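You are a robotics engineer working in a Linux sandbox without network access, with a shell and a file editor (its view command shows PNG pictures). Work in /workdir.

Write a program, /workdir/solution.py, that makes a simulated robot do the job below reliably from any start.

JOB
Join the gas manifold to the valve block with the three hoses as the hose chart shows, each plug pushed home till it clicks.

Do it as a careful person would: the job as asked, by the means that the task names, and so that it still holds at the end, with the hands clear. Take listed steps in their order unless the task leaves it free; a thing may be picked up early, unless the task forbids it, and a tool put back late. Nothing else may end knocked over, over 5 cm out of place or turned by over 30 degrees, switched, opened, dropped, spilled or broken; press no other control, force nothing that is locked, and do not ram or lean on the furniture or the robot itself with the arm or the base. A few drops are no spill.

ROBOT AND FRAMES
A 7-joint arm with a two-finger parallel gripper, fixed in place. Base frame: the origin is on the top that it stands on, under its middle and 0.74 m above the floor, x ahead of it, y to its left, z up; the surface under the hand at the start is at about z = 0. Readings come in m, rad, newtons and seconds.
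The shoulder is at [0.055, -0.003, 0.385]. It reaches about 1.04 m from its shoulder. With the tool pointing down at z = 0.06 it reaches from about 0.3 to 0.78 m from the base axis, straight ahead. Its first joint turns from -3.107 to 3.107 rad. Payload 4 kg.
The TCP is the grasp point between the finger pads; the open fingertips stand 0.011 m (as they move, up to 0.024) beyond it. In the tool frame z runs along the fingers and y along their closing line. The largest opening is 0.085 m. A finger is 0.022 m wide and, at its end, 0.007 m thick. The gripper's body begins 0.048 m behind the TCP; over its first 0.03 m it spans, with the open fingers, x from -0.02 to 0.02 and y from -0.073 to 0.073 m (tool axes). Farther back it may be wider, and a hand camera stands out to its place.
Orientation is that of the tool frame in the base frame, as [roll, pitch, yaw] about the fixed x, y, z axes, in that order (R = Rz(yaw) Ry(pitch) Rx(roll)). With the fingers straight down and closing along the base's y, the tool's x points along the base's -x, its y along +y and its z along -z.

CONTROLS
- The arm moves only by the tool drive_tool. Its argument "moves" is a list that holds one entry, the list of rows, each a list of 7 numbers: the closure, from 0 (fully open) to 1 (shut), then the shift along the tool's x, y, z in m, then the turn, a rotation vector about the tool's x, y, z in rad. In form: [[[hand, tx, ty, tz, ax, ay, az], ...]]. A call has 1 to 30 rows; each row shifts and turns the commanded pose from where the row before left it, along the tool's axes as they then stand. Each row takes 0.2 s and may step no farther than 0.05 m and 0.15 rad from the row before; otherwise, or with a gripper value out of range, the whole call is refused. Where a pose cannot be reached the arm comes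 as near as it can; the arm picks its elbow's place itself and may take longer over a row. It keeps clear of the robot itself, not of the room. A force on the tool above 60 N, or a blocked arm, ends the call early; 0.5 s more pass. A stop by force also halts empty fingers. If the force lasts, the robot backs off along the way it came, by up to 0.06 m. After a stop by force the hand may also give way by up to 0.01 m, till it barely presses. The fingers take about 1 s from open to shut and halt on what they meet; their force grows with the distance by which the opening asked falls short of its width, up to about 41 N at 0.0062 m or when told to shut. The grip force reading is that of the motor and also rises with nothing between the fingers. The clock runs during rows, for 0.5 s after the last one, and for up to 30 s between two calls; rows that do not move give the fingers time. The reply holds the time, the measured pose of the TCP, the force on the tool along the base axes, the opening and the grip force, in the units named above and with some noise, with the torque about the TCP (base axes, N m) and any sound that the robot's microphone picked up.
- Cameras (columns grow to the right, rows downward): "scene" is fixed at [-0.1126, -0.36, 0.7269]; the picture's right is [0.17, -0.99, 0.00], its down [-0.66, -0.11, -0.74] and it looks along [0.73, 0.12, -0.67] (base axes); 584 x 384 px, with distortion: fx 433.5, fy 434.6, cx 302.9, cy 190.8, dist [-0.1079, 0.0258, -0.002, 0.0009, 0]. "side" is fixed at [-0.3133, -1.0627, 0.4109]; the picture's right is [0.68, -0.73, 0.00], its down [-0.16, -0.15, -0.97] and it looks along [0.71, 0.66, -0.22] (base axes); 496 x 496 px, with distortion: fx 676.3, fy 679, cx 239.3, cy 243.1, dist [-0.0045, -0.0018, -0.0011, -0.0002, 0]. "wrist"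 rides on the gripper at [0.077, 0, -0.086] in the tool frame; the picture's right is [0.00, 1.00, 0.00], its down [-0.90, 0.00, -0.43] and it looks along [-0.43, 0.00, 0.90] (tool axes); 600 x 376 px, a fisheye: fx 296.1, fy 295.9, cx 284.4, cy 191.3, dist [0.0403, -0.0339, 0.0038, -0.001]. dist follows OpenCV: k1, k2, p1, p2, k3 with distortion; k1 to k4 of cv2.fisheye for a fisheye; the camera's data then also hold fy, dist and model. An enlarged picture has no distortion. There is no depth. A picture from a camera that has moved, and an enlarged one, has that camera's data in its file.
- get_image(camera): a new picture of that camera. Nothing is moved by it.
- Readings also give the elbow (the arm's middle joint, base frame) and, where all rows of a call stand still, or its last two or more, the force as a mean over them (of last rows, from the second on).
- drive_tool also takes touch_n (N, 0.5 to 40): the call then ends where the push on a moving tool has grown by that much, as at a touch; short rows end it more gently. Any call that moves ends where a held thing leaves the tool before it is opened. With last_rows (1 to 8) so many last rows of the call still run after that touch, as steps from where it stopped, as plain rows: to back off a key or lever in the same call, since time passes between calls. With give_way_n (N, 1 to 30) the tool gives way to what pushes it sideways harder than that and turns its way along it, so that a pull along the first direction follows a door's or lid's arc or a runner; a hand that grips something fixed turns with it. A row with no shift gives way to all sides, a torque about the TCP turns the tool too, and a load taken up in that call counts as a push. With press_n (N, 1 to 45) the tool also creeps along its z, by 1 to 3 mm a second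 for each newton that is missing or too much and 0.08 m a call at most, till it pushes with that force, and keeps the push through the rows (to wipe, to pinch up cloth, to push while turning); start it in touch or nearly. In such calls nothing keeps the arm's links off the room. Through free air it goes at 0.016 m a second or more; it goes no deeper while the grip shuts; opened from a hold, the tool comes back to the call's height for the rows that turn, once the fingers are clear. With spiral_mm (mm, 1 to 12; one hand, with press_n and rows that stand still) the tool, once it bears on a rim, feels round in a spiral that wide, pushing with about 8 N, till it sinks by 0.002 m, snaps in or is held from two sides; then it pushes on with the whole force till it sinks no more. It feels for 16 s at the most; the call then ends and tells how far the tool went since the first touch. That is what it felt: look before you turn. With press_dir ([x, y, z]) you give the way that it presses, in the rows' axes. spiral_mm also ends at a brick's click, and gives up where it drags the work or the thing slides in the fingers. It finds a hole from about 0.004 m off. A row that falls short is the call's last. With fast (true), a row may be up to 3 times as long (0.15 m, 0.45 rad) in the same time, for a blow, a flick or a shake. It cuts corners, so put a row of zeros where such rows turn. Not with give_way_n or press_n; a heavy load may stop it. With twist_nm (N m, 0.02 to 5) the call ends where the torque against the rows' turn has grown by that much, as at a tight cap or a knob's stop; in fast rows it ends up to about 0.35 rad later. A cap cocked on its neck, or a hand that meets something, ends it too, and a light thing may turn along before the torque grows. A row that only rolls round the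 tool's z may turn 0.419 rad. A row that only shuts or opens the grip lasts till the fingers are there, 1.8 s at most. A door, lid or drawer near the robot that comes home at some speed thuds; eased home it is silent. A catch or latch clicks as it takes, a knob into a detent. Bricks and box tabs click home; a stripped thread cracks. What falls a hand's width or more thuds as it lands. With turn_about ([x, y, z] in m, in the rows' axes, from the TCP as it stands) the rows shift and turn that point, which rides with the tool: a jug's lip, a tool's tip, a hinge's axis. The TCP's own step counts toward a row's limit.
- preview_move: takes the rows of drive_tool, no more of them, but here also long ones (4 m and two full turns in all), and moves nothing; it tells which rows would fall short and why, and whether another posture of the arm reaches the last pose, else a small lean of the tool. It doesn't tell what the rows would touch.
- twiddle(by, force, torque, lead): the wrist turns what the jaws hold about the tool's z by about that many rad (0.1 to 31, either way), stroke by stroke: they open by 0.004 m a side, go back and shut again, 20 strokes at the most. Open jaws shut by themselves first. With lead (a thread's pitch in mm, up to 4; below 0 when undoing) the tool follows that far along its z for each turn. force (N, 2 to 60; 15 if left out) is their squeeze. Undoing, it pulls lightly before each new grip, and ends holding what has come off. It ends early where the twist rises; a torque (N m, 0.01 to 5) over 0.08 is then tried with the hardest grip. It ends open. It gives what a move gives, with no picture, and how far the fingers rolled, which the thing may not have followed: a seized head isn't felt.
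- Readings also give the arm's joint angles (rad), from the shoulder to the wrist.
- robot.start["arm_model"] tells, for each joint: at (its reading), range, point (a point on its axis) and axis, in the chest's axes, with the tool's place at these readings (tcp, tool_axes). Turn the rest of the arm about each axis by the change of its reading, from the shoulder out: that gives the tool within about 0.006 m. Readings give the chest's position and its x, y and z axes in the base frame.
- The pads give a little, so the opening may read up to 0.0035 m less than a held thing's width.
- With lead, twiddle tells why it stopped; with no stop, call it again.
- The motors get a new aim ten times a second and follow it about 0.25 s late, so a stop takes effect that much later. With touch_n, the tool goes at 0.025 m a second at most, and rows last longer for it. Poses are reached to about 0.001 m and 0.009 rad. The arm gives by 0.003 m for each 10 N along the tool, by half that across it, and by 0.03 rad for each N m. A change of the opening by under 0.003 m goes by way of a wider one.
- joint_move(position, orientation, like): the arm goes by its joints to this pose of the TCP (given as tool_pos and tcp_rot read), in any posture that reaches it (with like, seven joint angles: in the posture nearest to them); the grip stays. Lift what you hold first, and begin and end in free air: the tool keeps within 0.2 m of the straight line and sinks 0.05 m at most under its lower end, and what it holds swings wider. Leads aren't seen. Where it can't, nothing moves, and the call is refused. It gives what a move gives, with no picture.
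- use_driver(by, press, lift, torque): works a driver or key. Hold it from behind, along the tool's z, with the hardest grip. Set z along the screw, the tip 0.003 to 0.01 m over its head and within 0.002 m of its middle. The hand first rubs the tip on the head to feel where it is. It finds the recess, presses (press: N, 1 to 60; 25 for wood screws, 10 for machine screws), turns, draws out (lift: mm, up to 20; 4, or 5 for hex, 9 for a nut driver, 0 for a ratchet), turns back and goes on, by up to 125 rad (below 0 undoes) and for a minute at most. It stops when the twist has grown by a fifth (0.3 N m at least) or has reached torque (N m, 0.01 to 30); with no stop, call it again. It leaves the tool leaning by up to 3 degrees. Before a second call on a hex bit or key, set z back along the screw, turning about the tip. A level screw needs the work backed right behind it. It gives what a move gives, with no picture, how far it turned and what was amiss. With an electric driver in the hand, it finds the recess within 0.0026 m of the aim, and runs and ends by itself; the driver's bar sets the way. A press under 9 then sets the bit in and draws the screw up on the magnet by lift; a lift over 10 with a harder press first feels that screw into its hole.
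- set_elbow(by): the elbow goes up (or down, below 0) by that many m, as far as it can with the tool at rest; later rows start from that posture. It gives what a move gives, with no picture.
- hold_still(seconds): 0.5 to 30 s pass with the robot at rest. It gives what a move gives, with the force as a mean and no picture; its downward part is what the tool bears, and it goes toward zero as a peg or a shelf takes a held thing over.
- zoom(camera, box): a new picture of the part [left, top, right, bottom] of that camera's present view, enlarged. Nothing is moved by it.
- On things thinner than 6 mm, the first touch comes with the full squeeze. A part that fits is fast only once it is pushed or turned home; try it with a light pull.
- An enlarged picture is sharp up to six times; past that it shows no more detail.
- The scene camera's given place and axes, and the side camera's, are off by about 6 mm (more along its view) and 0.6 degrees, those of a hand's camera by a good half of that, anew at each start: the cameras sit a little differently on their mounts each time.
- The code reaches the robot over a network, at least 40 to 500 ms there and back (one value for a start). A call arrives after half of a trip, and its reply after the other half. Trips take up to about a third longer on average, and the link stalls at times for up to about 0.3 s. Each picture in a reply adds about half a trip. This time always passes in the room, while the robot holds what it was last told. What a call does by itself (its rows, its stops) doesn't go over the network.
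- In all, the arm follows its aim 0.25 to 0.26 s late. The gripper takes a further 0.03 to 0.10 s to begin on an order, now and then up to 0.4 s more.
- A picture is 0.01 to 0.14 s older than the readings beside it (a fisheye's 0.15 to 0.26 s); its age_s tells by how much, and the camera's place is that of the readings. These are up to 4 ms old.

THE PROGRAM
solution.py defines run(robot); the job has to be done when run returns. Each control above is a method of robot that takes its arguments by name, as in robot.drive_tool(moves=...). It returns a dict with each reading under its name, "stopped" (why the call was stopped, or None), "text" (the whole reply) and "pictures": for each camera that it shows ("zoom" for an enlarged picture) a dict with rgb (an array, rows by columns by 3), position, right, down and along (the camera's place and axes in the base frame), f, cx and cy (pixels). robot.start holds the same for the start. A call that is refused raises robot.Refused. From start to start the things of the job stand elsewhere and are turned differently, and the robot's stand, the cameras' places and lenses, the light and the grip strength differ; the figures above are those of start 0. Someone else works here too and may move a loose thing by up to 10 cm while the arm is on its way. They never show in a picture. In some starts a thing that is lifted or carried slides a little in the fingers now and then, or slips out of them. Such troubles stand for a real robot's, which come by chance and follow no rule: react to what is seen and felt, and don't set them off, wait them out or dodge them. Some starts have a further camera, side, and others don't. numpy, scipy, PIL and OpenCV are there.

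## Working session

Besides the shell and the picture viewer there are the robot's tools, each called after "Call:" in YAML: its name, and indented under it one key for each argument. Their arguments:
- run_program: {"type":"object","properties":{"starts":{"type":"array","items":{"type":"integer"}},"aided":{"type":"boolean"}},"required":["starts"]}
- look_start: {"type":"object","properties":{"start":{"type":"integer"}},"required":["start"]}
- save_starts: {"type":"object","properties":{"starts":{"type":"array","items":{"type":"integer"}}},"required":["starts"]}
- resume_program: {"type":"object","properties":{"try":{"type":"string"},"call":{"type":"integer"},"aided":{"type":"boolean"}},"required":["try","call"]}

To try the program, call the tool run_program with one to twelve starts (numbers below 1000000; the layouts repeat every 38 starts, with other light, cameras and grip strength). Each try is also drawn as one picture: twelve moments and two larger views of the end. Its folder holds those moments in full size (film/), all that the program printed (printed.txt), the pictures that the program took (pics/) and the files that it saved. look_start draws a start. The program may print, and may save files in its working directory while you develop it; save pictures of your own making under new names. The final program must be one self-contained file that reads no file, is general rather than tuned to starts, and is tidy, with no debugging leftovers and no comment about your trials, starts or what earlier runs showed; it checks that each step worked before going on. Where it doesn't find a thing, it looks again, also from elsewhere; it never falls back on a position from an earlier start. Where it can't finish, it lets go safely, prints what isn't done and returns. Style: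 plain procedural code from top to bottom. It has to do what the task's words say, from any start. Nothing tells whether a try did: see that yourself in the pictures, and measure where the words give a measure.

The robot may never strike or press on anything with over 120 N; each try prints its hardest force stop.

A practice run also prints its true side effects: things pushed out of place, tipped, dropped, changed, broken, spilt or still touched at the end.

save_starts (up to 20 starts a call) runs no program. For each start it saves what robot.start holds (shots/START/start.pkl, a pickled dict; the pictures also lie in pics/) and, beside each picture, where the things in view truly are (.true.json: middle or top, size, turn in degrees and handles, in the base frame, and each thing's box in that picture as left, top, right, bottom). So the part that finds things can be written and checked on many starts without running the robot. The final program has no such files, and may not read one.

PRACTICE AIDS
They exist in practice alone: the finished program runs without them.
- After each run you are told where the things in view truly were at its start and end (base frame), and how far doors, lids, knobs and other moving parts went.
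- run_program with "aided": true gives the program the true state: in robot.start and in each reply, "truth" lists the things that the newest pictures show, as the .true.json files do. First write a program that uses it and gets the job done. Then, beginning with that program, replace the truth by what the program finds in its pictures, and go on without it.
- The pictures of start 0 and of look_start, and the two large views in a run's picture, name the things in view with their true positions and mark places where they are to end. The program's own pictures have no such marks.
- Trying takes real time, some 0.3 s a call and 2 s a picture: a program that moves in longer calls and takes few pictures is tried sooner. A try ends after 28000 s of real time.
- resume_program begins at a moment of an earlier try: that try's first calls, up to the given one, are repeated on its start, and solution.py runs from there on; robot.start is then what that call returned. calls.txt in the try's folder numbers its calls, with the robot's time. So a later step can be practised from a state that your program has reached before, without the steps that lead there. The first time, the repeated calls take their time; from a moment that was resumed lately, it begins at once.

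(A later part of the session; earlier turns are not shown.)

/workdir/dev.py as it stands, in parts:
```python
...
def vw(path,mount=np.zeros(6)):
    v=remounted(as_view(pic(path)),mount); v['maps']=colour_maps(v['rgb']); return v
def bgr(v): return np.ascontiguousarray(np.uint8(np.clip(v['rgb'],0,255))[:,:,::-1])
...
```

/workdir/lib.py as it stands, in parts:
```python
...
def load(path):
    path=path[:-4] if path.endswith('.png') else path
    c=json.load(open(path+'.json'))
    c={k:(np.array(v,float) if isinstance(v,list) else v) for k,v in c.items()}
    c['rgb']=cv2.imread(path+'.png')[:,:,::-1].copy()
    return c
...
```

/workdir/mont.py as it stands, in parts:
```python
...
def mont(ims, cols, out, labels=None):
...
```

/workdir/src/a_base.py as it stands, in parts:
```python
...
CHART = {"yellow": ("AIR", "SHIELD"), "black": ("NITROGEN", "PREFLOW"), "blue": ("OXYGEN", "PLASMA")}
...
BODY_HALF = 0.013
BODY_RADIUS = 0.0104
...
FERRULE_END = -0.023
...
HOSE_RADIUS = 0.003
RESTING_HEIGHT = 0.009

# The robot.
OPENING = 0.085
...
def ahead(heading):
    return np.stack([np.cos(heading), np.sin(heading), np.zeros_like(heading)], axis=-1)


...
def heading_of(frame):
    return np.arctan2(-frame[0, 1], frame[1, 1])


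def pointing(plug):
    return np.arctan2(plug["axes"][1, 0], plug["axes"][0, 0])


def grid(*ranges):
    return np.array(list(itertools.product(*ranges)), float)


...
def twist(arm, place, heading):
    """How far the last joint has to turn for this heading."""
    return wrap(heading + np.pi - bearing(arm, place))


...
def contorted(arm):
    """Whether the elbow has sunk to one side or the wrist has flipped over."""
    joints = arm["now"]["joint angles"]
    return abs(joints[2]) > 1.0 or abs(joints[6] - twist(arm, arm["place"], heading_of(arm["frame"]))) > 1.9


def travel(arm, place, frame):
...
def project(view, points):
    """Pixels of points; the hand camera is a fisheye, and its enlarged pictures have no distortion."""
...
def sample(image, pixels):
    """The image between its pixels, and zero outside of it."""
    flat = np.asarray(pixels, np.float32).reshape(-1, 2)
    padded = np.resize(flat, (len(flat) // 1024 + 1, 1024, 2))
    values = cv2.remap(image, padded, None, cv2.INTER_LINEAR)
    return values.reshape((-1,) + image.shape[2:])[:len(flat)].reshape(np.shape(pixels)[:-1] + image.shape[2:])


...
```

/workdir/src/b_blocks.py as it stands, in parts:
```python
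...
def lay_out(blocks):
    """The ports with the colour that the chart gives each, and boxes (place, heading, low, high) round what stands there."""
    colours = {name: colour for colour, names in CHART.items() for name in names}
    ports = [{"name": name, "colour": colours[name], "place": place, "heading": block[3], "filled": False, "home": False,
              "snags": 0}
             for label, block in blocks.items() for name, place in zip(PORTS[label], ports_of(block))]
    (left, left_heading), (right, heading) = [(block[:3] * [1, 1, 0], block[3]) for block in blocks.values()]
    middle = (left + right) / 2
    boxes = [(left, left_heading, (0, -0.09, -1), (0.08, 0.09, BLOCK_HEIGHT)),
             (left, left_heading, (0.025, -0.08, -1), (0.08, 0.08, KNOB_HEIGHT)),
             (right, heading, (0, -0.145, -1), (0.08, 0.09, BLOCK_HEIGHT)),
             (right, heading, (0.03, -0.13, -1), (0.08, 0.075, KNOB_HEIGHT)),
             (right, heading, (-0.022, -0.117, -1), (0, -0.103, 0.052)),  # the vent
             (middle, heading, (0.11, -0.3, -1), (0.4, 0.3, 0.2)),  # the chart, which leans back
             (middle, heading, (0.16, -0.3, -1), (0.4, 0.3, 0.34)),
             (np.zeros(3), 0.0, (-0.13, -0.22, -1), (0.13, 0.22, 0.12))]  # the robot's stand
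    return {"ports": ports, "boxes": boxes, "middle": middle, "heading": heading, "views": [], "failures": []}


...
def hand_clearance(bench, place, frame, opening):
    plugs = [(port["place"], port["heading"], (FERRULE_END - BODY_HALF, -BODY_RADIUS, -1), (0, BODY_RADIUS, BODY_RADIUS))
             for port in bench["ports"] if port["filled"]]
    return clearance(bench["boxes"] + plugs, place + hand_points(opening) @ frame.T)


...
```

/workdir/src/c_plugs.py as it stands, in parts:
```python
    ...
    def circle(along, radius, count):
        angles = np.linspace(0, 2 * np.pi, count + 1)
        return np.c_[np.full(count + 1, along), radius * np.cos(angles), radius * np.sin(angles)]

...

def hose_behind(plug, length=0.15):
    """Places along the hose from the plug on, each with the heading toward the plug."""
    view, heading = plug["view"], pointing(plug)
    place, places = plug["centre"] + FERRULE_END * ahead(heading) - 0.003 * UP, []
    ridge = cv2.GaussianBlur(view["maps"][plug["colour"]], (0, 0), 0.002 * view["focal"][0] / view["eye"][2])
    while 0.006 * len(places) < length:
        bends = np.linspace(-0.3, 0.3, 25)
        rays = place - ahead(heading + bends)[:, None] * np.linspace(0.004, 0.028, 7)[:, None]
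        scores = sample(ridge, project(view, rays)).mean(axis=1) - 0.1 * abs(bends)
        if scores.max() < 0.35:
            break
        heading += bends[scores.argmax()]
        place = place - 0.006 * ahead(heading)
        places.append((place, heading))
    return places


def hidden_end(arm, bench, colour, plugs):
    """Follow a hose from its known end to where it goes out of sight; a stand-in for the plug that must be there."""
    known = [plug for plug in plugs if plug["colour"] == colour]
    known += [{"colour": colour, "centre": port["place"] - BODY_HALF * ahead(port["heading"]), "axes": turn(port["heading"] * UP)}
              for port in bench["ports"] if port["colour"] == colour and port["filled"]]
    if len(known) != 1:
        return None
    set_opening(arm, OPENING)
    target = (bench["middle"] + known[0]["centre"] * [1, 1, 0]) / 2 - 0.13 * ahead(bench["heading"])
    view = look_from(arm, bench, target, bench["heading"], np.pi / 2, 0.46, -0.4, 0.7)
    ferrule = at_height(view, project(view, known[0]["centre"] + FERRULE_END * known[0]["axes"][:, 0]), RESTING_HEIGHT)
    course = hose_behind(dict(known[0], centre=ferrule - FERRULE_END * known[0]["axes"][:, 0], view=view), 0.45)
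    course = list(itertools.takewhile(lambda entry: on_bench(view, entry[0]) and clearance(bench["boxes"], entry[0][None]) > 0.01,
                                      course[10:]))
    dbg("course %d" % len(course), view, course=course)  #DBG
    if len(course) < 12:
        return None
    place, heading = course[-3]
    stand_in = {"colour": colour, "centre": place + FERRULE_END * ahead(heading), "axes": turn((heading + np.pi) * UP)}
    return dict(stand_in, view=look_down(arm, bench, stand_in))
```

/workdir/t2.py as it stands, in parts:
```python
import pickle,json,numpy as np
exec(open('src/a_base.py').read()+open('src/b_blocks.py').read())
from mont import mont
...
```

View /workdir/start0/pics/000_scene.png

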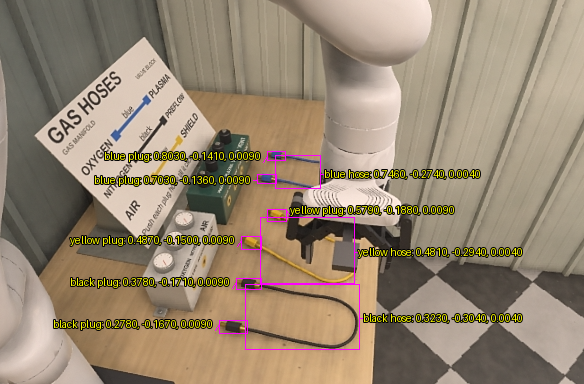

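```bash
cd /workdir && python3 mont.py v/m.png 3 runs/018_start5/s0[1-6].jpg && python3 mont.py v/m2.png 3 runs/018_start16/s0[1-9].jpg; cat mont.py; grep survey runs/018_start5/log.txt runs/018_start16/log.txt | cut -d: -f2
```

```text
import sys, cv2, numpy as np
def mont(ims, cols, out, labels=None):
    h=max(i.shape[0] for i in ims); w=max(i.shape[1] for i in ims)
    rows=(len(ims)+cols-1)//cols
    M=np.zeros((rows*h,cols*w,3),np.uint8)
    for k,i in enumerate(ims):
        i=i.copy()
        if labels: cv2.putText(i,str(labels[k]),(5,20),0,0.7,(0,0,255),2)
        M[k//cols*h:k//cols*h+i.shape[0],k%cols*w:k%cols*w+i.shape[1]]=i
    cv2.imwrite(out,M)
if __name__=='__main__':
    mont([cv2.imread(f) for f in sys.argv[3:]],int(sys.argv[2]),sys.argv[1],[f[-22:] for f in sys.argv[3:]])
34 survey 1 (3 views) yel(-0.03 0.11) l0.96 c0.8 yel(0.07 0.12) l0.98 c1.8 bla(-0.20 0.06) l0.87 c3.2 bla(-0.10 0.07) l0.79 c1.6 blu(0.16 0.04) l0.98 c1.6 blu(0.26 0.05) l0.85 c6.2
82 survey 2 (3 views) yel(0.08 0.11) l1.00 c1.2 bla(-0.20 0.06) l0.93 c3.2 bla(-0.10 0.07) l0.78 c1.1 blu(0.16 0.04) l0.99 c1.6 blu(0.26 0.05) l0.61 c6.7
133 survey 3 (3 views) yel(0.08 0.11) l1.00 c4.2 bla(-0.20 0.06) l0.81 c0.5 blu(0.16 0.04) l1.00 c1.8 blu(0.26 0.05) l0.84 c6.7
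183 survey 4 (3 views) yel(0.09 0.11) l1.00 c4.2 blu(0.16 0.04) l0.99 c1.0 blu(0.26 0.05) l0.85 c6.9
249 survey 5 (2 views) yel(0.09 0.11) l1.00 c4.0 blu(0.12 0.11) l0.85 c1.7
291 survey 6 (2 views) yel(0.08 0.11) l1.00 c3.0
337 survey 7 (2 views) yel(0.08 0.11) l1.00 c3.0
383 survey 8 (2 views) yel(0.08 0.11) l1.00 c3.0
36 survey 1 (2 views) yel(0.08 0.14) l1.00 c1.8 yel(-0.02 0.12) l1.00 c0.6 bla(-0.13 0.11) l0.93 c1.6 bla(-0.21 0.05) l1.00 c4.2 blu(0.14 0.12) l0.96 c2.2 blu(0.24 0.14) l0.96 c5.0
84 survey 2 (2 views) yel(0.09 0.13) l1.00 c1.2 bla(-0.21 0.05) l1.00 c4.2 bla(-0.13 0.11) l0.91 c0.7 blu(0.14 0.12) l0.97 c2.2 blu(0.24 0.14) l0.98 c5.5
143 survey 3 (2 views) yel(0.09 0.13) l1.00 c1.2 bla(-0.20 0.05) l0.91 c0.0 blu(0.14 0.12) l0.98 c1.6 blu(0.24 0.14) l0.97 c5.5
192 survey 4 (2 views) yel(0.09 0.13) l1.00 c1.2 blu(0.14 0.12) l0.97 c1.0 blu(0.24 0.14) l0.97 c5.5
259 survey 5 (2 views) yel(0.09 0.13) l1.00 c1.4 blu(0.12 0.15) l0.91 c1.5
312 survey 6 (2 views) blu(0.12 0.15) l0.50 c3.0
378 survey 7 (6 views) 
434 survey 8 (2 views) blu(-0.16 0.04) l0.51 c3.0
481 survey 9 (2 views) blu(0.04 0.07) l1.00 c3.0
588 survey 10 (2 views) blu(0.04 0.07) l1.00 c3.0
638 survey 11 (2 views) blu(0.04 0.07) l0.99 c3.0
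```

View /workdir/v/m.png

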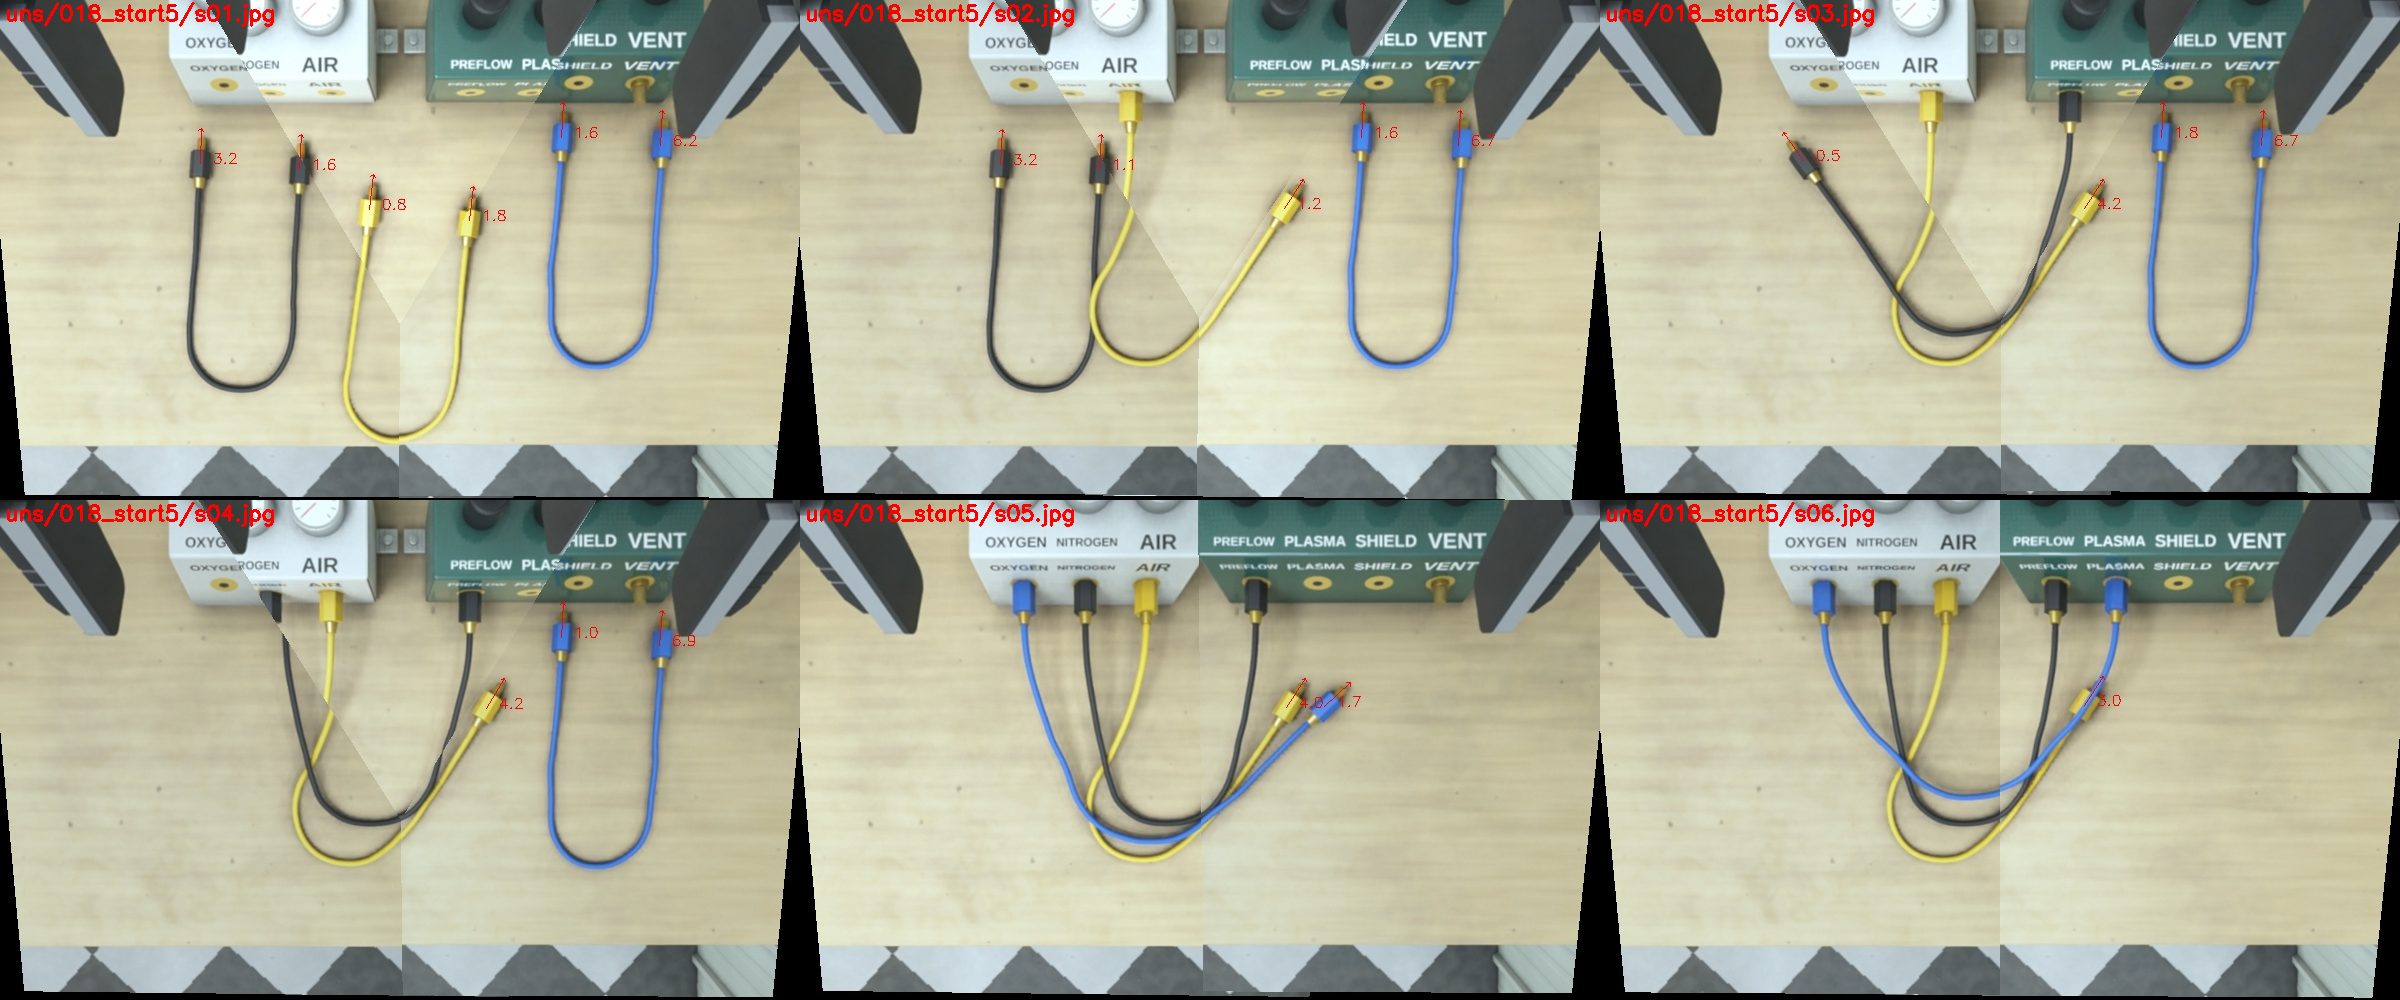

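View /workdir/v/m2.png

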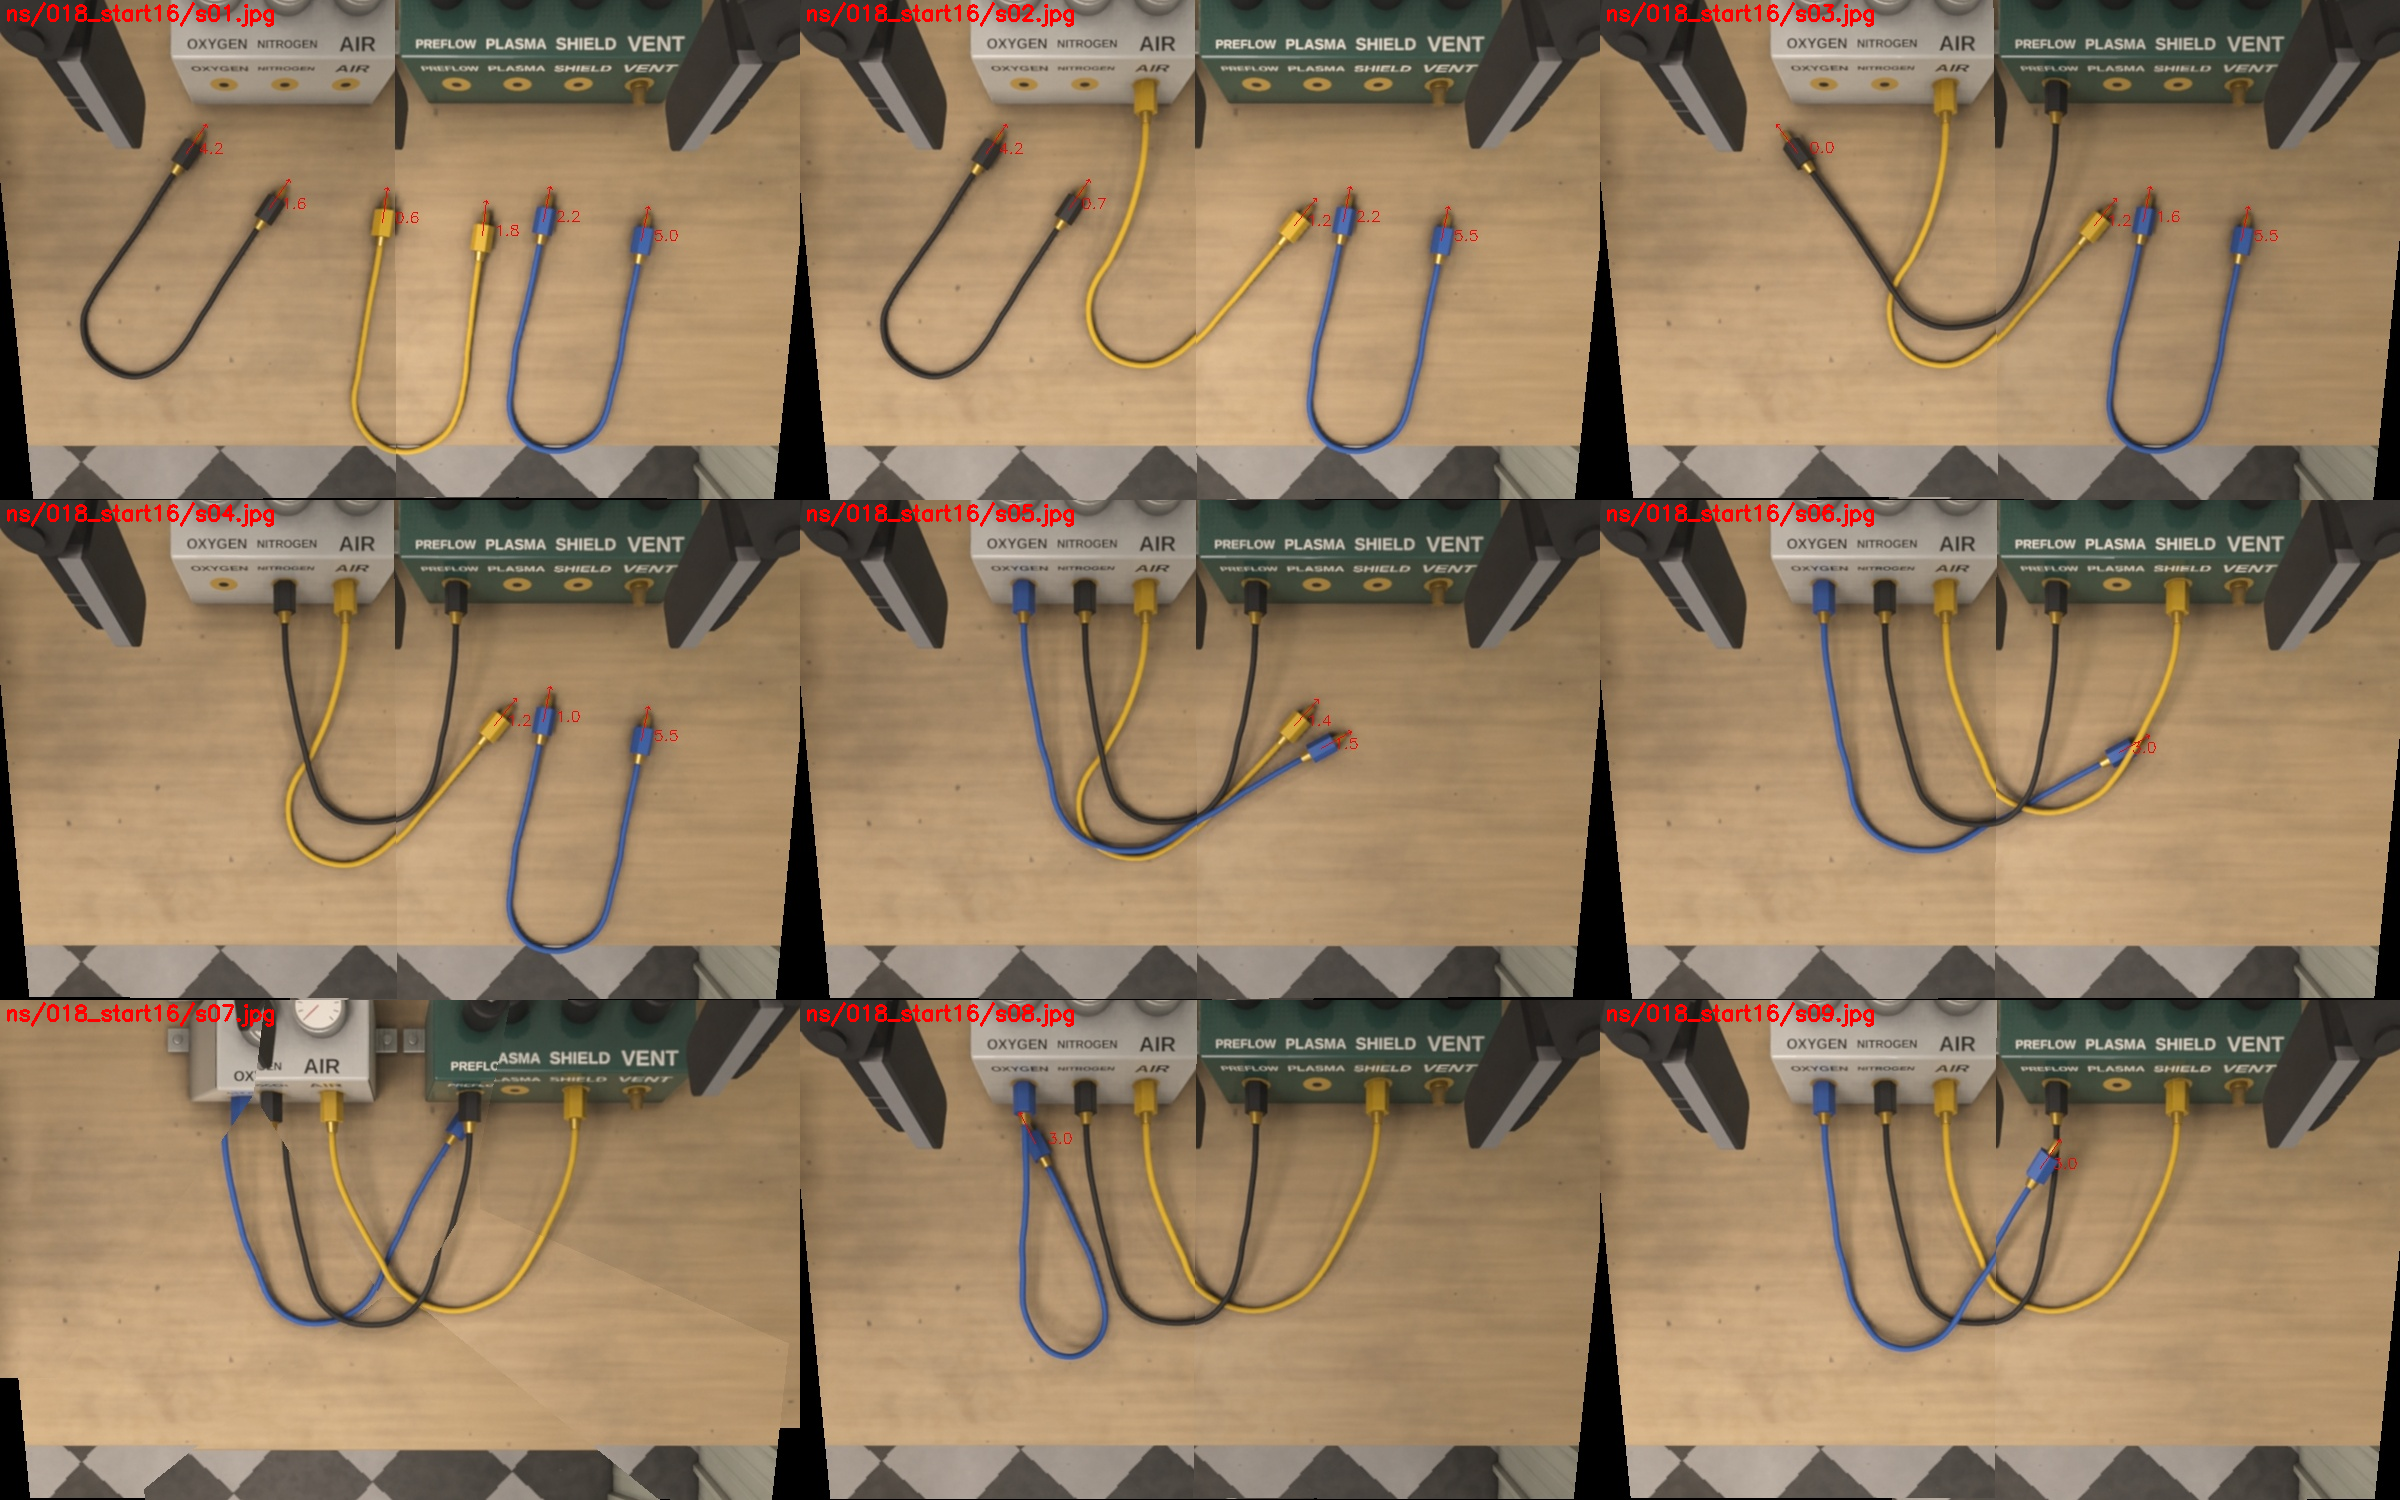

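```bash
cd /workdir && ls shots | tr '\n' ' '; echo; ls shots/3 shots/3/pics; python3 - <<'E'
import json,glob
t=json.load(open(glob.glob('shots/3/pics/*scene.true.json')[0]))
print(json.dumps(t)[:1500])
E
cat t14.py | head -40
```

```text
0 1 10 11 12 13 14 15 16 17 18 19 2 20 21 22 23 24 25 26 27 28 29 3 30 31 32 33 34 35 36 37 4 5 6 7 8 9 
shots/3:
pics
start.pkl

shots/3/pics:
000_scene.json
000_scene.png
000_scene.true.json
000_side.json
000_side.png
000_side.true.json
000_wrist.json
000_wrist.png
000_wrist.true.json
{"time_s": 0.0, "things": [{"name": "blue hose", "centre": [0.774, 0.423, 0.004], "corners": [[0.853, 0.381, 0.003], [0.855, 0.447, 0.003], [0.669, 0.486, 0.009], [0.657, 0.387, 0.009]], "top_z": 0.009, "box": [326, 190, 413, 218]}, {"name": "blue plug", "centre": [0.634, 0.39, 0.009], "size": [0.018, 0.021, 0.05], "yaw": 83.0, "tilt": 90, "foot_top_z": [-0.004, 0.023], "box": [306, 204, 326, 213]}, {"name": "blue plug", "centre": [0.646, 0.489, 0.009], "size": [0.018, 0.021, 0.05], "yaw": 83.0, "tilt": 90, "foot_top_z": [-0.004, 0.023], "box": [317, 186, 331, 195]}, {"name": "black hose", "centre": [0.396, -0.027, 0.004], "corners": [[0.457, -0.087, 0.003], [0.404, 0.096, 0.009], [0.31, 0.061, 0.009], [0.39, -0.112, 0.003]], "top_z": 0.009, "box": [132, 280, 205, 375]}, {"name": "black plug", "centre": [0.302, 0.082, 0.009], "size": [0.018, 0.021, 0.05], "yaw": 21.0, "tilt": 90, "foot_top_z": [-0.004, 0.023], "box": [129, 275, 141, 294]}, {"name": "black plug", "centre": [0.396, 0.117, 0.009], "size": [0.018, 0.021, 0.05], "yaw": 21.0, "tilt": 90, "foot_top_z": [-0.004, 0.023], "box": [183, 266, 195, 283]}, {"name": "yellow hose", "centre": [0.591, 0.178, 0.004], "corners": [[0.65, 0.116, 0.003], [0.675, 0.181, 0.003], [0.505, 0.266, 0.009], [0.468, 0.173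, 0.009]], "top_z": 0.009, "box": [232, 234, 339, 284]}, {"name": "yellow plug", "centre": [0.447, 0.182, 0.009], "size": [0.018, 0.021, 0.05], "yaw": 68.0, "tilt": 90, "foot_top_z": [-0.004, 0.023], "box": [210, 250, 233, 2
from dev import *
old={}; exec("".join(open(f).read() for f in sorted(glob.glob('v/src_011/[a-y]_*.py'))),old)
def picfor(d,a,v,eyes):
    return min(eyes,key=lambda f:np.linalg.norm(eyes[f]+v['axes']@a['mount'][:3]-v['eye']))
for d in sorted(glob.glob('runs/01[01]_start*')):
    if not os.path.exists(d+'/data.pkl'): continue
    log,bench,a=pickle.load(open(d+'/data.pkl','rb'))
    fs=sorted(glob.glob(d+'/pics/*zoom.png'))
    eyes={f:np.array(json.load(open(f[:-4]+'.json'))['position']) for f in fs[:16]}
    e=[e for e in log if e[1]=='survey'][0]
    for p in bench['ports']: p['filled']=False
    out=[]
    for v in e[2][:2]:
        v=vw(picfor(d,a,v,eyes),a['mount'])
        t=at_height(v,[300,300],0)
        n=[round(float(p['likeness']),2) for p in loose_plugs_in(bench,v,'black',t,0.33)]
        v['maps']=dict(old['colour_maps'](v['rgb']),wood=np.ones((600,600),np.float32))
        o=[round(float(p['likeness']),2) for p in loose_plugs_in(bench,v,'black',t,0.33)]
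        out.append((o,n))
    print(d[5:],out)
    if d.endswith('start2'):
        v=vw(picfor(d,a,e[2][0],eyes),a['mount']); im=bgr(v)
        for p in loose_plugs_in(bench,v,'black',at_height(v,[300,300],0),0.33): cv2.circle(im,tuple(project(v,p['centre']).astype(int).tolist()),12,(0,0,255),1)
        mont([im,np.uint8(255*np.dstack([v['maps']['black'],v['maps']['brass'],v['maps']['brass']]))],2,'v/b.png')
```

```bash
cd /workdir && python3 - <<'E'
import json,glob,numpy as np
t=json.load(open('shots/3/pics/000_scene.true.json'))
print([ (x['name'],x.get('centre'),x.get('yaw')) for x in t['things'] if 'hose' not in x['name'] or 'chart' in x['name']])
for s in range(38):
    T={}
    for f in glob.glob(f'shots/{s}/pics/*.true.json'):
        for x in json.load(open(f))['things']:
            T[(x['name'],tuple(x.get('centre',x.get('top',[0]))))]=x
    T=list(T.values())
    m=[x for x in T if 'manifold' in x['name']]; vb=[x for x in T if 'valve block' in x['name']]
    if not m or not vb: print(s,'?',set(x['name'] for x in T)); continue
    a=np.array(m[0]['centre'][:2]); b=np.array(vb[0]['centre'][:2]); e=(b-a)/np.linalg.norm(b-a); n=np.array([e[1],-e[0]])
    o=a+e*0.1175+n*0.04
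    P=sorted([((np.array(x['centre'][:2])-o)@e,(np.array(x['centre'][:2])-o)@n,x['name'][:3],np.hypot(x['centre'][0]-0.0,x['centre'][1])) for x in T if 'plug' in x['name']])
    print(s,'h%.0f'%np.degrees(np.arctan2(-n[1],-n[0])),' '.join('%s(%.2f,%.2f r%.2f)'%(p[2],p[0],p[1],p[3]) for p in P))
E
```

```text
[('blue plug', [0.634, 0.39, 0.009], 83.0), ('blue plug', [0.646, 0.489, 0.009], 83.0), ('black plug', [0.302, 0.082, 0.009], 21.0), ('black plug', [0.396, 0.117, 0.009], 21.0), ('yellow plug', [0.447, 0.182, 0.009], 68.0), ('yellow plug', [0.484, 0.274, 0.009], 69.0), ('hose chart', [0.322, 0.433, 0.161], 47.0)]
0 ? {'yellow plug', 'black hose', 'blue plug', 'yellow hose', 'blue hose', 'black plug'}
1 ? {'yellow plug', 'hose chart', 'black hose', 'blue plug', 'yellow hose', 'blue hose', 'black plug'}
2 ? {'yellow plug', 'hose chart', 'black hose', 'blue plug', 'yellow hose', 'blue hose', 'black plug'}
3 ? {'yellow plug', 'hose chart', 'black hose', 'blue plug', 'yellow hose', 'blue hose', 'black plug'}
4 ? {'yellow plug', 'black hose', 'blue plug', 'yellow hose', 'blue hose', 'black plug'}
5 ? {'yellow plug', 'black hose', 'blue plug', 'yellow hose', 'blue hose', 'black plug'}
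6 ? {'yellow plug', 'hose chart', 'black hose', 'blue plug', 'yellow hose', 'blue hose', 'black plug'}
7 ? {'yellow plug', 'black hose', 'blue plug', 'yellow hose', 'blue hose', 'black plug'}
8 ? {'yellow plug', 'hose chart', 'black hose', 'blue plug', 'yellow hose', 'blue hose', 'black plug'}
9 ? {'yellow plug', 'hose chart', 'black hose', 'blue plug', 'yellow hose', 'blue hose', 'black plug'}
10 ? {'yellow plug', 'hose chart', 'black hose', 'blue plug', 'yellow hose', 'blue hose', 'black plug'}
11 ? {'yellow plug', 'black hose', 'blue plug', 'yellow hose', 'blue hose', 'black plug'}
12 ? {'yellow plug', 'black hose', 'blue plug', 'yellow hose', 'blue hose', 'black plug'}
13 ? {'yellow plug', 'black hose', 'blue plug', 'yellow hose', 'blue hose', 'black plug'}
14 ? {'yellow plug', 'black hose', 'blue plug', 'yellow hose', 'blue hose', 'black plug'}
15 ? {'yellow plug', 'black hose', 'blue plug', 'yellow hose', 'blue hose', 'black plug'}
16 ? {'yellow plug', 'black hose', 'blue plug', 'yellow hose', 'blue hose', 'black plug'}
17 ? {'yellow plug', 'hose chart', 'black hose', 'blue plug', 'yellow hose', 'blue hose', 'black plug'}
18 ? {'yellow plug', 'hose chart', 'black hose', 'blue plug', 'yellow hose', 'blue hose', 'black plug'}
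19 ? {'yellow plug', 'black hose', 'blue plug', 'yellow hose', 'blue hose', 'black plug'}
20 ? {'yellow plug', 'black hose', 'blue plug', 'yellow hose', 'blue hose', 'black plug'}
21 ? {'yellow plug', 'black hose', 'blue plug', 'yellow hose', 'blue hose', 'black plug'}
22 ? {'yellow plug', 'black hose', 'blue plug', 'yellow hose', 'blue hose', 'black plug'}
23 ? {'yellow plug', 'black hose', 'blue plug', 'yellow hose', 'blue hose', 'black plug'}
24 ? {'yellow plug', 'black hose', 'blue plug', 'yellow hose', 'blue hose', 'black plug'}
25 ? {'yellow plug', 'hose chart', 'black hose', 'blue plug', 'yellow hose', 'blue hose', 'black plug'}
26 ? {'yellow plug', 'hose chart', 'black hose', 'blue plug', 'yellow hose', 'blue hose', 'black plug'}
27 ? {'yellow plug', 'black hose', 'blue plug', 'yellow hose', 'blue hose', 'black plug'}
28 ? {'yellow plug', 'black hose', 'blue plug', 'yellow hose', 'blue hose', 'black plug'}
29 ? {'yellow plug', 'hose chart', 'black hose', 'blue plug', 'yellow hose', 'blue hose', 'black plug'}
30 ? {'yellow plug', 'black hose', 'blue plug', 'yellow hose', 'blue hose', 'black plug'}
31 ? {'yellow plug', 'black hose', 'blue plug', 'yellow hose', 'blue hose', 'black plug'}
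32 ? {'yellow plug', 'hose chart', 'black hose', 'blue plug', 'yellow hose', 'blue hose', 'black plug'}
33 ? {'yellow plug', 'black hose', 'blue plug', 'yellow hose', 'blue hose', 'black plug'}
34 ? {'yellow plug', 'black hose', 'blue plug', 'yellow hose', 'blue hose', 'black plug'}
35 ? {'yellow plug', 'black hose', 'blue plug', 'yellow hose', 'blue hose', 'black plug'}
36 ? {'yellow plug', 'black hose', 'blue plug', 'yellow hose', 'blue hose', 'black plug'}
37 ? {'yellow plug', 'black hose', 'blue plug', 'yellow hose', 'blue hose', 'black plug'}
```

```bash
cd /workdir && grep -h "survey 1 " runs/01[018]_start*/log.txt | sed 's/ l[0-9.]* / /g' | cut -d' ' -f6- | sort -u | head -40; python3 - <<'E'
import json,glob,numpy as np
for s in range(38):
    T={}
    for f in glob.glob(f'shots/{s}/pics/*.true.json'):
        for x in json.load(open(f))['things']:
            if 'plug' in x['name'] or x['name'].endswith('hose'): T[(x['name'],tuple(x['centre']))]=x
    P=[x for x in T.values() if 'plug' in x['name']]; H=[x for x in T.values() if x['name'].endswith('hose')]
    c=np.array([p['centre'][:2] for p in P]); m=c.mean(0); e=np.linalg.svd(c-m)[2][0]
    n=np.mean([h['centre'][:2] for h in H],0)-m
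    if e[0]*n[1]-e[1]*n[0]>0: e=-e
    o=np.argsort((c-m)@e)
    print(s,' '.join('%s%.2f'%(P[i]['name'][:3],np.hypot(*c[i])) for i in o),end=' | ' if s%2==0 else '\n')
E
```

```text
yel(-0.01 0.11) c1.1 yel(-0.09 0.06) c0.5 bla(-0.29 0.01) c7.2 bla(-0.21 0.06) c2.1 blu(0.15 0.16) c1.3 blu(0.25 0.18) c6.8
yel(-0.02 0.04) c3.1 yel(-0.12 0.04) c0.7 bla(-0.11 0.11) c3.7 bla(-0.21 0.12) c3.0 blu(0.19 0.04) c2.2 blu(0.29 0.05) c3.7
yel(-0.03 0.11) c0.8 yel(0.07 0.12) c1.8 bla(-0.20 0.06) c3.2 bla(-0.10 0.07) c1.6 blu(0.16 0.04) c1.6 blu(0.26 0.05) c6.2
yel(-0.04 0.11) c0.5 yel(0.06 0.09) c0.7 bla(-0.17 0.09) c2.0 bla(-0.26 0.09) c0.7 blu(0.13 0.06) c2.1 blu(0.22 0.10) c4.8
yel(-0.04 0.11) c0.5 yel(0.06 0.09) c0.7 bla(-0.17 0.09) c2.0 bla(-0.26 0.09) c3.2 blu(0.13 0.06) c2.1 blu(0.21 0.10) c7.3
yel(-0.04 0.11) c1.7 yel(0.06 0.12) c3.0 bla(-0.22 0.10) c1.8 bla(-0.13 0.14) c2.0 blu(0.12 0.19) c0.7 blu(0.03 0.23) c5.1
yel(-0.06 0.19) c2.1 yel(-0.17 0.16) c5.1 bla(-0.18 0.05) c3.8 bla(-0.10 0.10) c2.9 blu(0.15 0.04) c3.9 blu(0.25 0.04) c7.1
yel(-0.07 0.15) c3.6 yel(0.03 0.13) c1.9 bla(-0.12 0.08) c1.9 bla(-0.21 0.11) c5.5 blu(0.13 0.17) c2.2 blu(0.23 0.16) c7.4
yel(-0.07 0.17) c0.7 yel(0.02 0.14) c1.7 bla(-0.29 0.08) c3.2 bla(-0.20 0.04) c2.0 blu(0.14 0.07) c3.3 blu(0.23 0.10) c4.4
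yel(-0.15 0.17) c1.9 yel(-0.05 0.19) c0.9 bla(-0.14 0.09) c3.1 bla(-0.22 0.03) c2.9 blu(0.22 0.18) c4.9 blu(0.13 0.22) c6.6
yel(-0.16 0.07) c1.7 yel(-0.06 0.03) c2.2 bla(-0.11 0.12) c2.0 bla(-0.21 0.09) c2.0 blu(0.02 0.12) c2.7 blu(0.11 0.10) c0.6
yel(0.00 0.08) c3.6 yel(0.10 0.06) c2.0 bla(-0.10 0.04) c2.2 bla(-0.01 -0.01) c5.0 blu(0.01 0.20) c3.8 blu(0.11 0.18) c4.9
yel(0.02 0.08) c1.9 yel(-0.07 0.04) c0.4 bla(-0.31 -0.01) c6.2 bla(-0.22 0.03) c2.1 blu(0.17 0.09) c1.0 blu(0.26 0.06) c6.2
yel(0.03 0.02) c0.7 yel(-0.06 0.06) c0.4 bla(-0.15 0.07) c1.4 bla(-0.24 0.03) c4.3 blu(0.22 0.05) c5.3 blu(0.30 -0.02) c6.2
yel(0.03 0.06) c1.8 yel(-0.06 0.04) c0.4 bla(-0.25 0.13) c0.7 bla(-0.16 0.10) c2.0 blu(0.14 0.09) c2.2 blu(0.23 0.14) c2.1
yel(0.03 0.11) c1.6 yel(0.12 0.06) c1.1 bla(-0.32 -0.05) c0.7 bla(-0.23 -0.00) c2.1 blu(0.13 0.16) c1.0 blu(0.21 0.15) c6.1
yel(0.05 0.07) c1.7 yel(-0.04 0.04) c0.4 bla(-0.14 0.07) c1.9 bla(-0.20 0.13) c1.8 blu(0.18 0.11) c2.2 blu(0.28 0.12) c3.7
yel(0.05 0.08) c1.4 yel(-0.04 0.04) c0.4 bla(-0.28 0.04) c0.6 bla(-0.19 0.09) c2.0 blu(0.13 0.07) c1.6 blu(0.23 0.08) c4.8
yel(0.05 0.08) c1.4 yel(-0.04 0.04) c0.4 bla(-0.28 0.04) c3.1 bla(-0.19 0.10) c2.0 blu(0.13 0.07) c1.7 blu(0.23 0.08) c7.3
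yel(0.05 0.12) c1.8 yel(-0.04 0.17) c0.6 bla(-0.29 -0.00) c0.6 bla(-0.20 0.04) c3.2 blu(0.16 0.06) c2.2 blu(0.25 0.09) c3.9
yel(0.07 0.11) c1.7 yel(-0.02 0.07) c0.5 bla(-0.23 0.09) c1.8 bla(-0.13 0.09) c1.7 blu(0.29 0.06) c3.7 blu(0.19 0.06) c2.2
yel(0.08 0.08) c0.7 yel(-0.01 0.10) c1.7 bla(-0.17 0.12) c1.7 bla(-0.25 0.07) c1.3 blu(0.11 0.16) c2.6 blu(0.21 0.14) c5.5
yel(0.08 0.14) c1.8 yel(-0.02 0.12) c0.6 bla(-0.13 0.11) c1.6 bla(-0.21 0.05) c4.2 blu(0.14 0.12) c2.2 blu(0.24 0.14) c5.0
yel(0.10 0.06) c1.9 yel(0.01 0.09) c3.6 bla(-0.10 0.04) c0.4 bla(-0.01 -0.01) c4.9 blu(0.11 0.18) c4.9 blu(0.01 0.20) c3.8
yel(0.10 0.08) c1.7 yel(0.00 0.08) c1.2 bla(-0.09 0.10) c0.7 bla(-0.19 0.12) c2.4 blu(0.16 0.14) c1.0 blu(0.25 0.10) c8.5
yel(0.11 0.10) c2.6 yel(0.02 0.05) c2.9 bla(-0.08 0.04) c1.1 bla(-0.17 0.08) c1.5 blu(0.13 0.19) c4.9 blu(0.04 0.24) c5.1
0 bla0.32 bla0.41 yel0.51 yel0.61 blu0.72 blu0.82 | 1 bla0.33 bla0.43 yel0.54 yel0.64 blu0.72 blu0.82
2 bla0.39 bla0.47 yel0.47 yel0.57 blu0.76 blu0.84 | 3 bla0.31 bla0.41 yel0.48 yel0.56 blu0.74 blu0.81
4 bla0.44 yel0.47 bla0.53 yel0.56 blu0.66 blu0.74 | 5 bla0.41 bla0.51 yel0.58 yel0.68 blu0.77 blu0.87
6 bla0.27 bla0.36 yel0.47 yel0.57 blu0.74 blu0.84 | 7 bla0.36 bla0.46 yel0.58 yel0.68 blu0.74 blu0.83
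8 bla0.34 bla0.39 yel0.51 yel0.59 blu0.74 blu0.84 | 9 bla0.42 bla0.50 yel0.56 yel0.65 blu0.77 blu0.86
10 bla0.41 bla0.49 yel0.64 yel0.74 blu0.77 blu0.86 | 11 yel0.39 bla0.38 bla0.46 yel0.50 blu0.71 blu0.81
12 bla0.27 bla0.33 yel0.50 yel0.57 blu0.66 blu0.76 | 13 bla0.36 bla0.45 yel0.56 yel0.65 blu0.75 blu0.83
14 bla0.38 bla0.48 yel0.58 yel0.67 blu0.72 blu0.82 | 15 bla0.44 bla0.50 yel0.61 blu0.70 yel0.71 blu0.76
16 bla0.38 bla0.44 yel0.55 yel0.64 blu0.71 blu0.80 | 17 bla0.46 yel0.53 bla0.56 yel0.62 blu0.66 blu0.76
18 bla0.36 bla0.40 yel0.60 yel0.69 blu0.69 blu0.77 | 19 bla0.42 bla0.51 yel0.57 yel0.65 blu0.73 blu0.81
20 bla0.39 yel0.48 bla0.47 yel0.54 blu0.70 blu0.80 | 21 bla0.35 bla0.42 yel0.52 yel0.60 blu0.72 blu0.80
22 bla0.35 bla0.44 yel0.56 yel0.65 blu0.71 blu0.80 | 23 bla0.38 bla0.47 yel0.58 yel0.62 blu0.73 blu0.83
24 bla0.53 bla0.62 yel0.62 yel0.72 blu0.62 blu0.72 | 25 bla0.41 yel0.47 bla0.51 yel0.58 blu0.69 blu0.77
26 bla0.34 bla0.38 yel0.47 yel0.57 blu0.70 blu0.80 | 27 bla0.39 bla0.46 yel0.55 yel0.64 blu0.80 blu0.87
28 bla0.39 bla0.46 yel0.63 yel0.72 blu0.76 blu0.86 | 29 bla0.37 bla0.43 yel0.57 yel0.66 blu0.77 blu0.86
30 bla0.30 bla0.39 yel0.45 yel0.52 blu0.74 blu0.83 | 31 bla0.36 yel0.47 bla0.46 yel0.57 blu0.77 blu0.86
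32 bla0.43 bla0.53 yel0.58 yel0.67 blu0.75 blu0.85 | 33 bla0.36 bla0.45 yel0.50 blu0.63 yel0.59 blu0.68
34 bla0.36 bla0.43 yel0.52 yel0.61 blu0.70 blu0.80 | 35 bla0.37 bla0.47 yel0.56 yel0.66 blu0.74 blu0.82
36 bla0.33 bla0.43 yel0.55 blu0.61 yel0.64 blu0.70 | 37 bla0.40 bla0.49 yel0.57 yel0.64 blu0.77 blu0.85
```

```bash
cd /workdir && rm -rf v/src_018 && cp -r src v/src_018 && python3 - <<'E'
import re
def sub(path, old, new):
    s=open(path).read(); assert s.count(old)==1,(path,old[:60],s.count(old)); open(path,'w').write(s.replace(old,new))
def between(path, start, end, new):
    s=open(path).read(); i=s.index(start); j=s.index(end,i) if end else len(s); open(path,'w').write(s[:i]+new+s[j:])

sub('src/a_base.py','''    joints = arm["now"]["joint angles"]
    return abs(joints[2]) > 1.0 or abs(joints[6] - twist(arm, arm["place"], heading_of(arm["frame"]))) > 1.9
''','''    joints = arm["now"]["joint angles"]
    sunk = abs(joints[2]) > 0.9 and arm["now"]["elbow"][2] < 0.5
    return sunk or abs(joints[6] - twist(arm, arm["place"], heading_of(arm["frame"]))) > 1.9
''')
sub('src/a_base.py','''RESTING_HEIGHT = 0.009
''','''RESTING_HEIGHT = 0.009
HOSE_SPAN = 0.29  # one end drags the other along when they are farther apart
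''')
sub('src/a_base.py','''def grid(*ranges):''','''def apart(first, second):
    """The distance between places as seen from above."""
    return np.linalg.norm((first - second)[..., :2], axis=-1)


def grid(*ranges):''')
sub('src/b_blocks.py','''(FERRULE_END - BODY_HALF, -BODY_RADIUS, -1)''','''(-0.048, -BODY_RADIUS, -1)''')
sub('src/b_blocks.py','''"views": [], "failures": []}''','''"views": [], "plugs": [],
            "failures": [], "cleared": []}''')

between('src/c_plugs.py','def hose_behind(','def hidden_end(','''def hose_behind(plug, length=0.15):
    """Places along the hose from the plug on, also where it runs under others, each with the heading toward the plug."""
    view = plug["view"]
    scale = view["focal"][0] / view["eye"][2]
    slender = cv2.morphologyEx(view["maps"][plug["colour"]], cv2.MORPH_TOPHAT, np.ones((int(0.013 * scale),) * 2))
    hoses = np.max([view["maps"][colour] for colour in CHART], axis=0)
    gain = cv2.GaussianBlur(np.maximum(slender, 0.45 * hoses), (0, 0), 0.0015 * scale) - 0.45
    start = plug["centre"] + FERRULE_END * ahead(pointing(plug))
    courses, scores = np.array([[[start[0], start[1], RESTING_HEIGHT - HOSE_RADIUS, pointing(plug)]]]), np.zeros(1)
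    best, best_score, bends = courses[0], 0.0, np.linspace(-0.3, 0.3, 13)
    while 0.006 * courses.shape[1] < length and scores.max() > best_score - 2:
        headings = courses[:, -1, 3:] + bends
        places = courses[:, -1:, :3] - 0.006 * ahead(headings)
        totals = (scores[:, None] + sample(gain, project(view, places)) - 4 * bends ** 2).ravel()
        ends, order = np.dstack([places, headings]).reshape(-1, 4), np.argsort(-totals)
        distinct = np.unique(np.round(ends[order] / [0.001, 0.001, 1, 0.05]), axis=0, return_index=True)[1]
        kept = order[np.sort(distinct)[:300]]
        courses, scores = np.concatenate([courses[kept // len(bends)], ends[kept, None]], axis=1), totals[kept]
        if scores[0] > best_score:
            best, best_score = courses[0], scores[0]
    return [(entry[:3], entry[3]) for entry in best[1:]]


''')
E
cat > t15.py <<'E'
from dev import *
import time
old={}; exec("".join(open(f).read() for f in sorted(glob.glob('v/src_018/[a-y]_*.py'))),old)
def entries(d,tags):
    log,bench,a=pickle.load(open(d+'/data.pkl','rb'))
    fs=sorted(glob.glob(d+'/pics/*zoom.png')); eyes={f:json.load(open(f[:-4]+'.json')) for f in fs}
    for e in log:
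        if e[0] and any(e[1].startswith(t) for t in tags):
            v=e[2]
            f=min(eyes,key=lambda f:np.linalg.norm(np.array(eyes[f]['position'])+v['axes']@a['mount'][:3]-v['eye'])+abs(eyes[f]['f']-v['focal'][0])*1e-4+1e-5*abs(eyes[f].get('time_s',e[6])-e[6]))
            yield e,vw(f,a['mount']),bench,a
if __name__=='__main__':
    ims=[];labs=[]
    for d in sorted(glob.glob('runs/01[018]_start*')):
        if not os.path.exists(d+'/data.pkl'): continue
        for e,v,bench,a in entries(d,['close']):
            p=dict(e[3],view=v); t=time.time(); n=hose_behind(p); t=time.time()-t; o=old['hose_behind'](p)
            m=min(len(n),len(o)); dev=max([np.linalg.norm(n[i][0]-o[i][0]) for i in range(m)]+[0])
            if abs(len(n)-len(o))>3 or dev>0.004:
                im=bgr(v)
                for q,_ in o: cv2.circle(im,tuple(np.int32(project(v,q)).tolist()),6,(0,0,255),1)
                for q,_ in n: cv2.circle(im,tuple(np.int32(project(v,q)).tolist()),3,(0,255,0),-1)
                ims.append(cv2.resize(im,(330,330))); labs.append(d[5:]+' %d'%e[0])
    print(len(ims),t); mont(ims[:24],6,'v/m.png',labs)
E
python3 t15.py; cat runs/018_start5/pics/*zoom.json | head -c 600
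```

```text
22 0.06410956382751465
{"position": [0.633, -0.2407, 0.4561], "right": [-0.9921, -0.1249, 0.0001], "down": [-0.1068, 0.8489, 0.5177], "along": [-0.0648, 0.5137, -0.8556], "f": 464.4, "cx": 298.4, "cy": 221.9, "age_s": 0.219}{"position": [0.7576, -0.0651, 0.2526], "right": [-0.9801, -0.1982, -0.004], "down": [-0.1633, 0.7959, 0.583], "along": [-0.1124, 0.572, -0.8125], "f": 865.9, "cx": 291.1, "cy": 305.8, "age_s": 0.214}{"position": [0.5681, -0.1561, 0.2392], "right": [-0.8279, 0.5609, -0.0006], "down": [0.317, 0.4689, 0.8245], "along": [0.4627, 0.6823, -0.566], "f": 1189.5, "cx": 297.1, "cy": 296.9, "age_s": 0.225}
```

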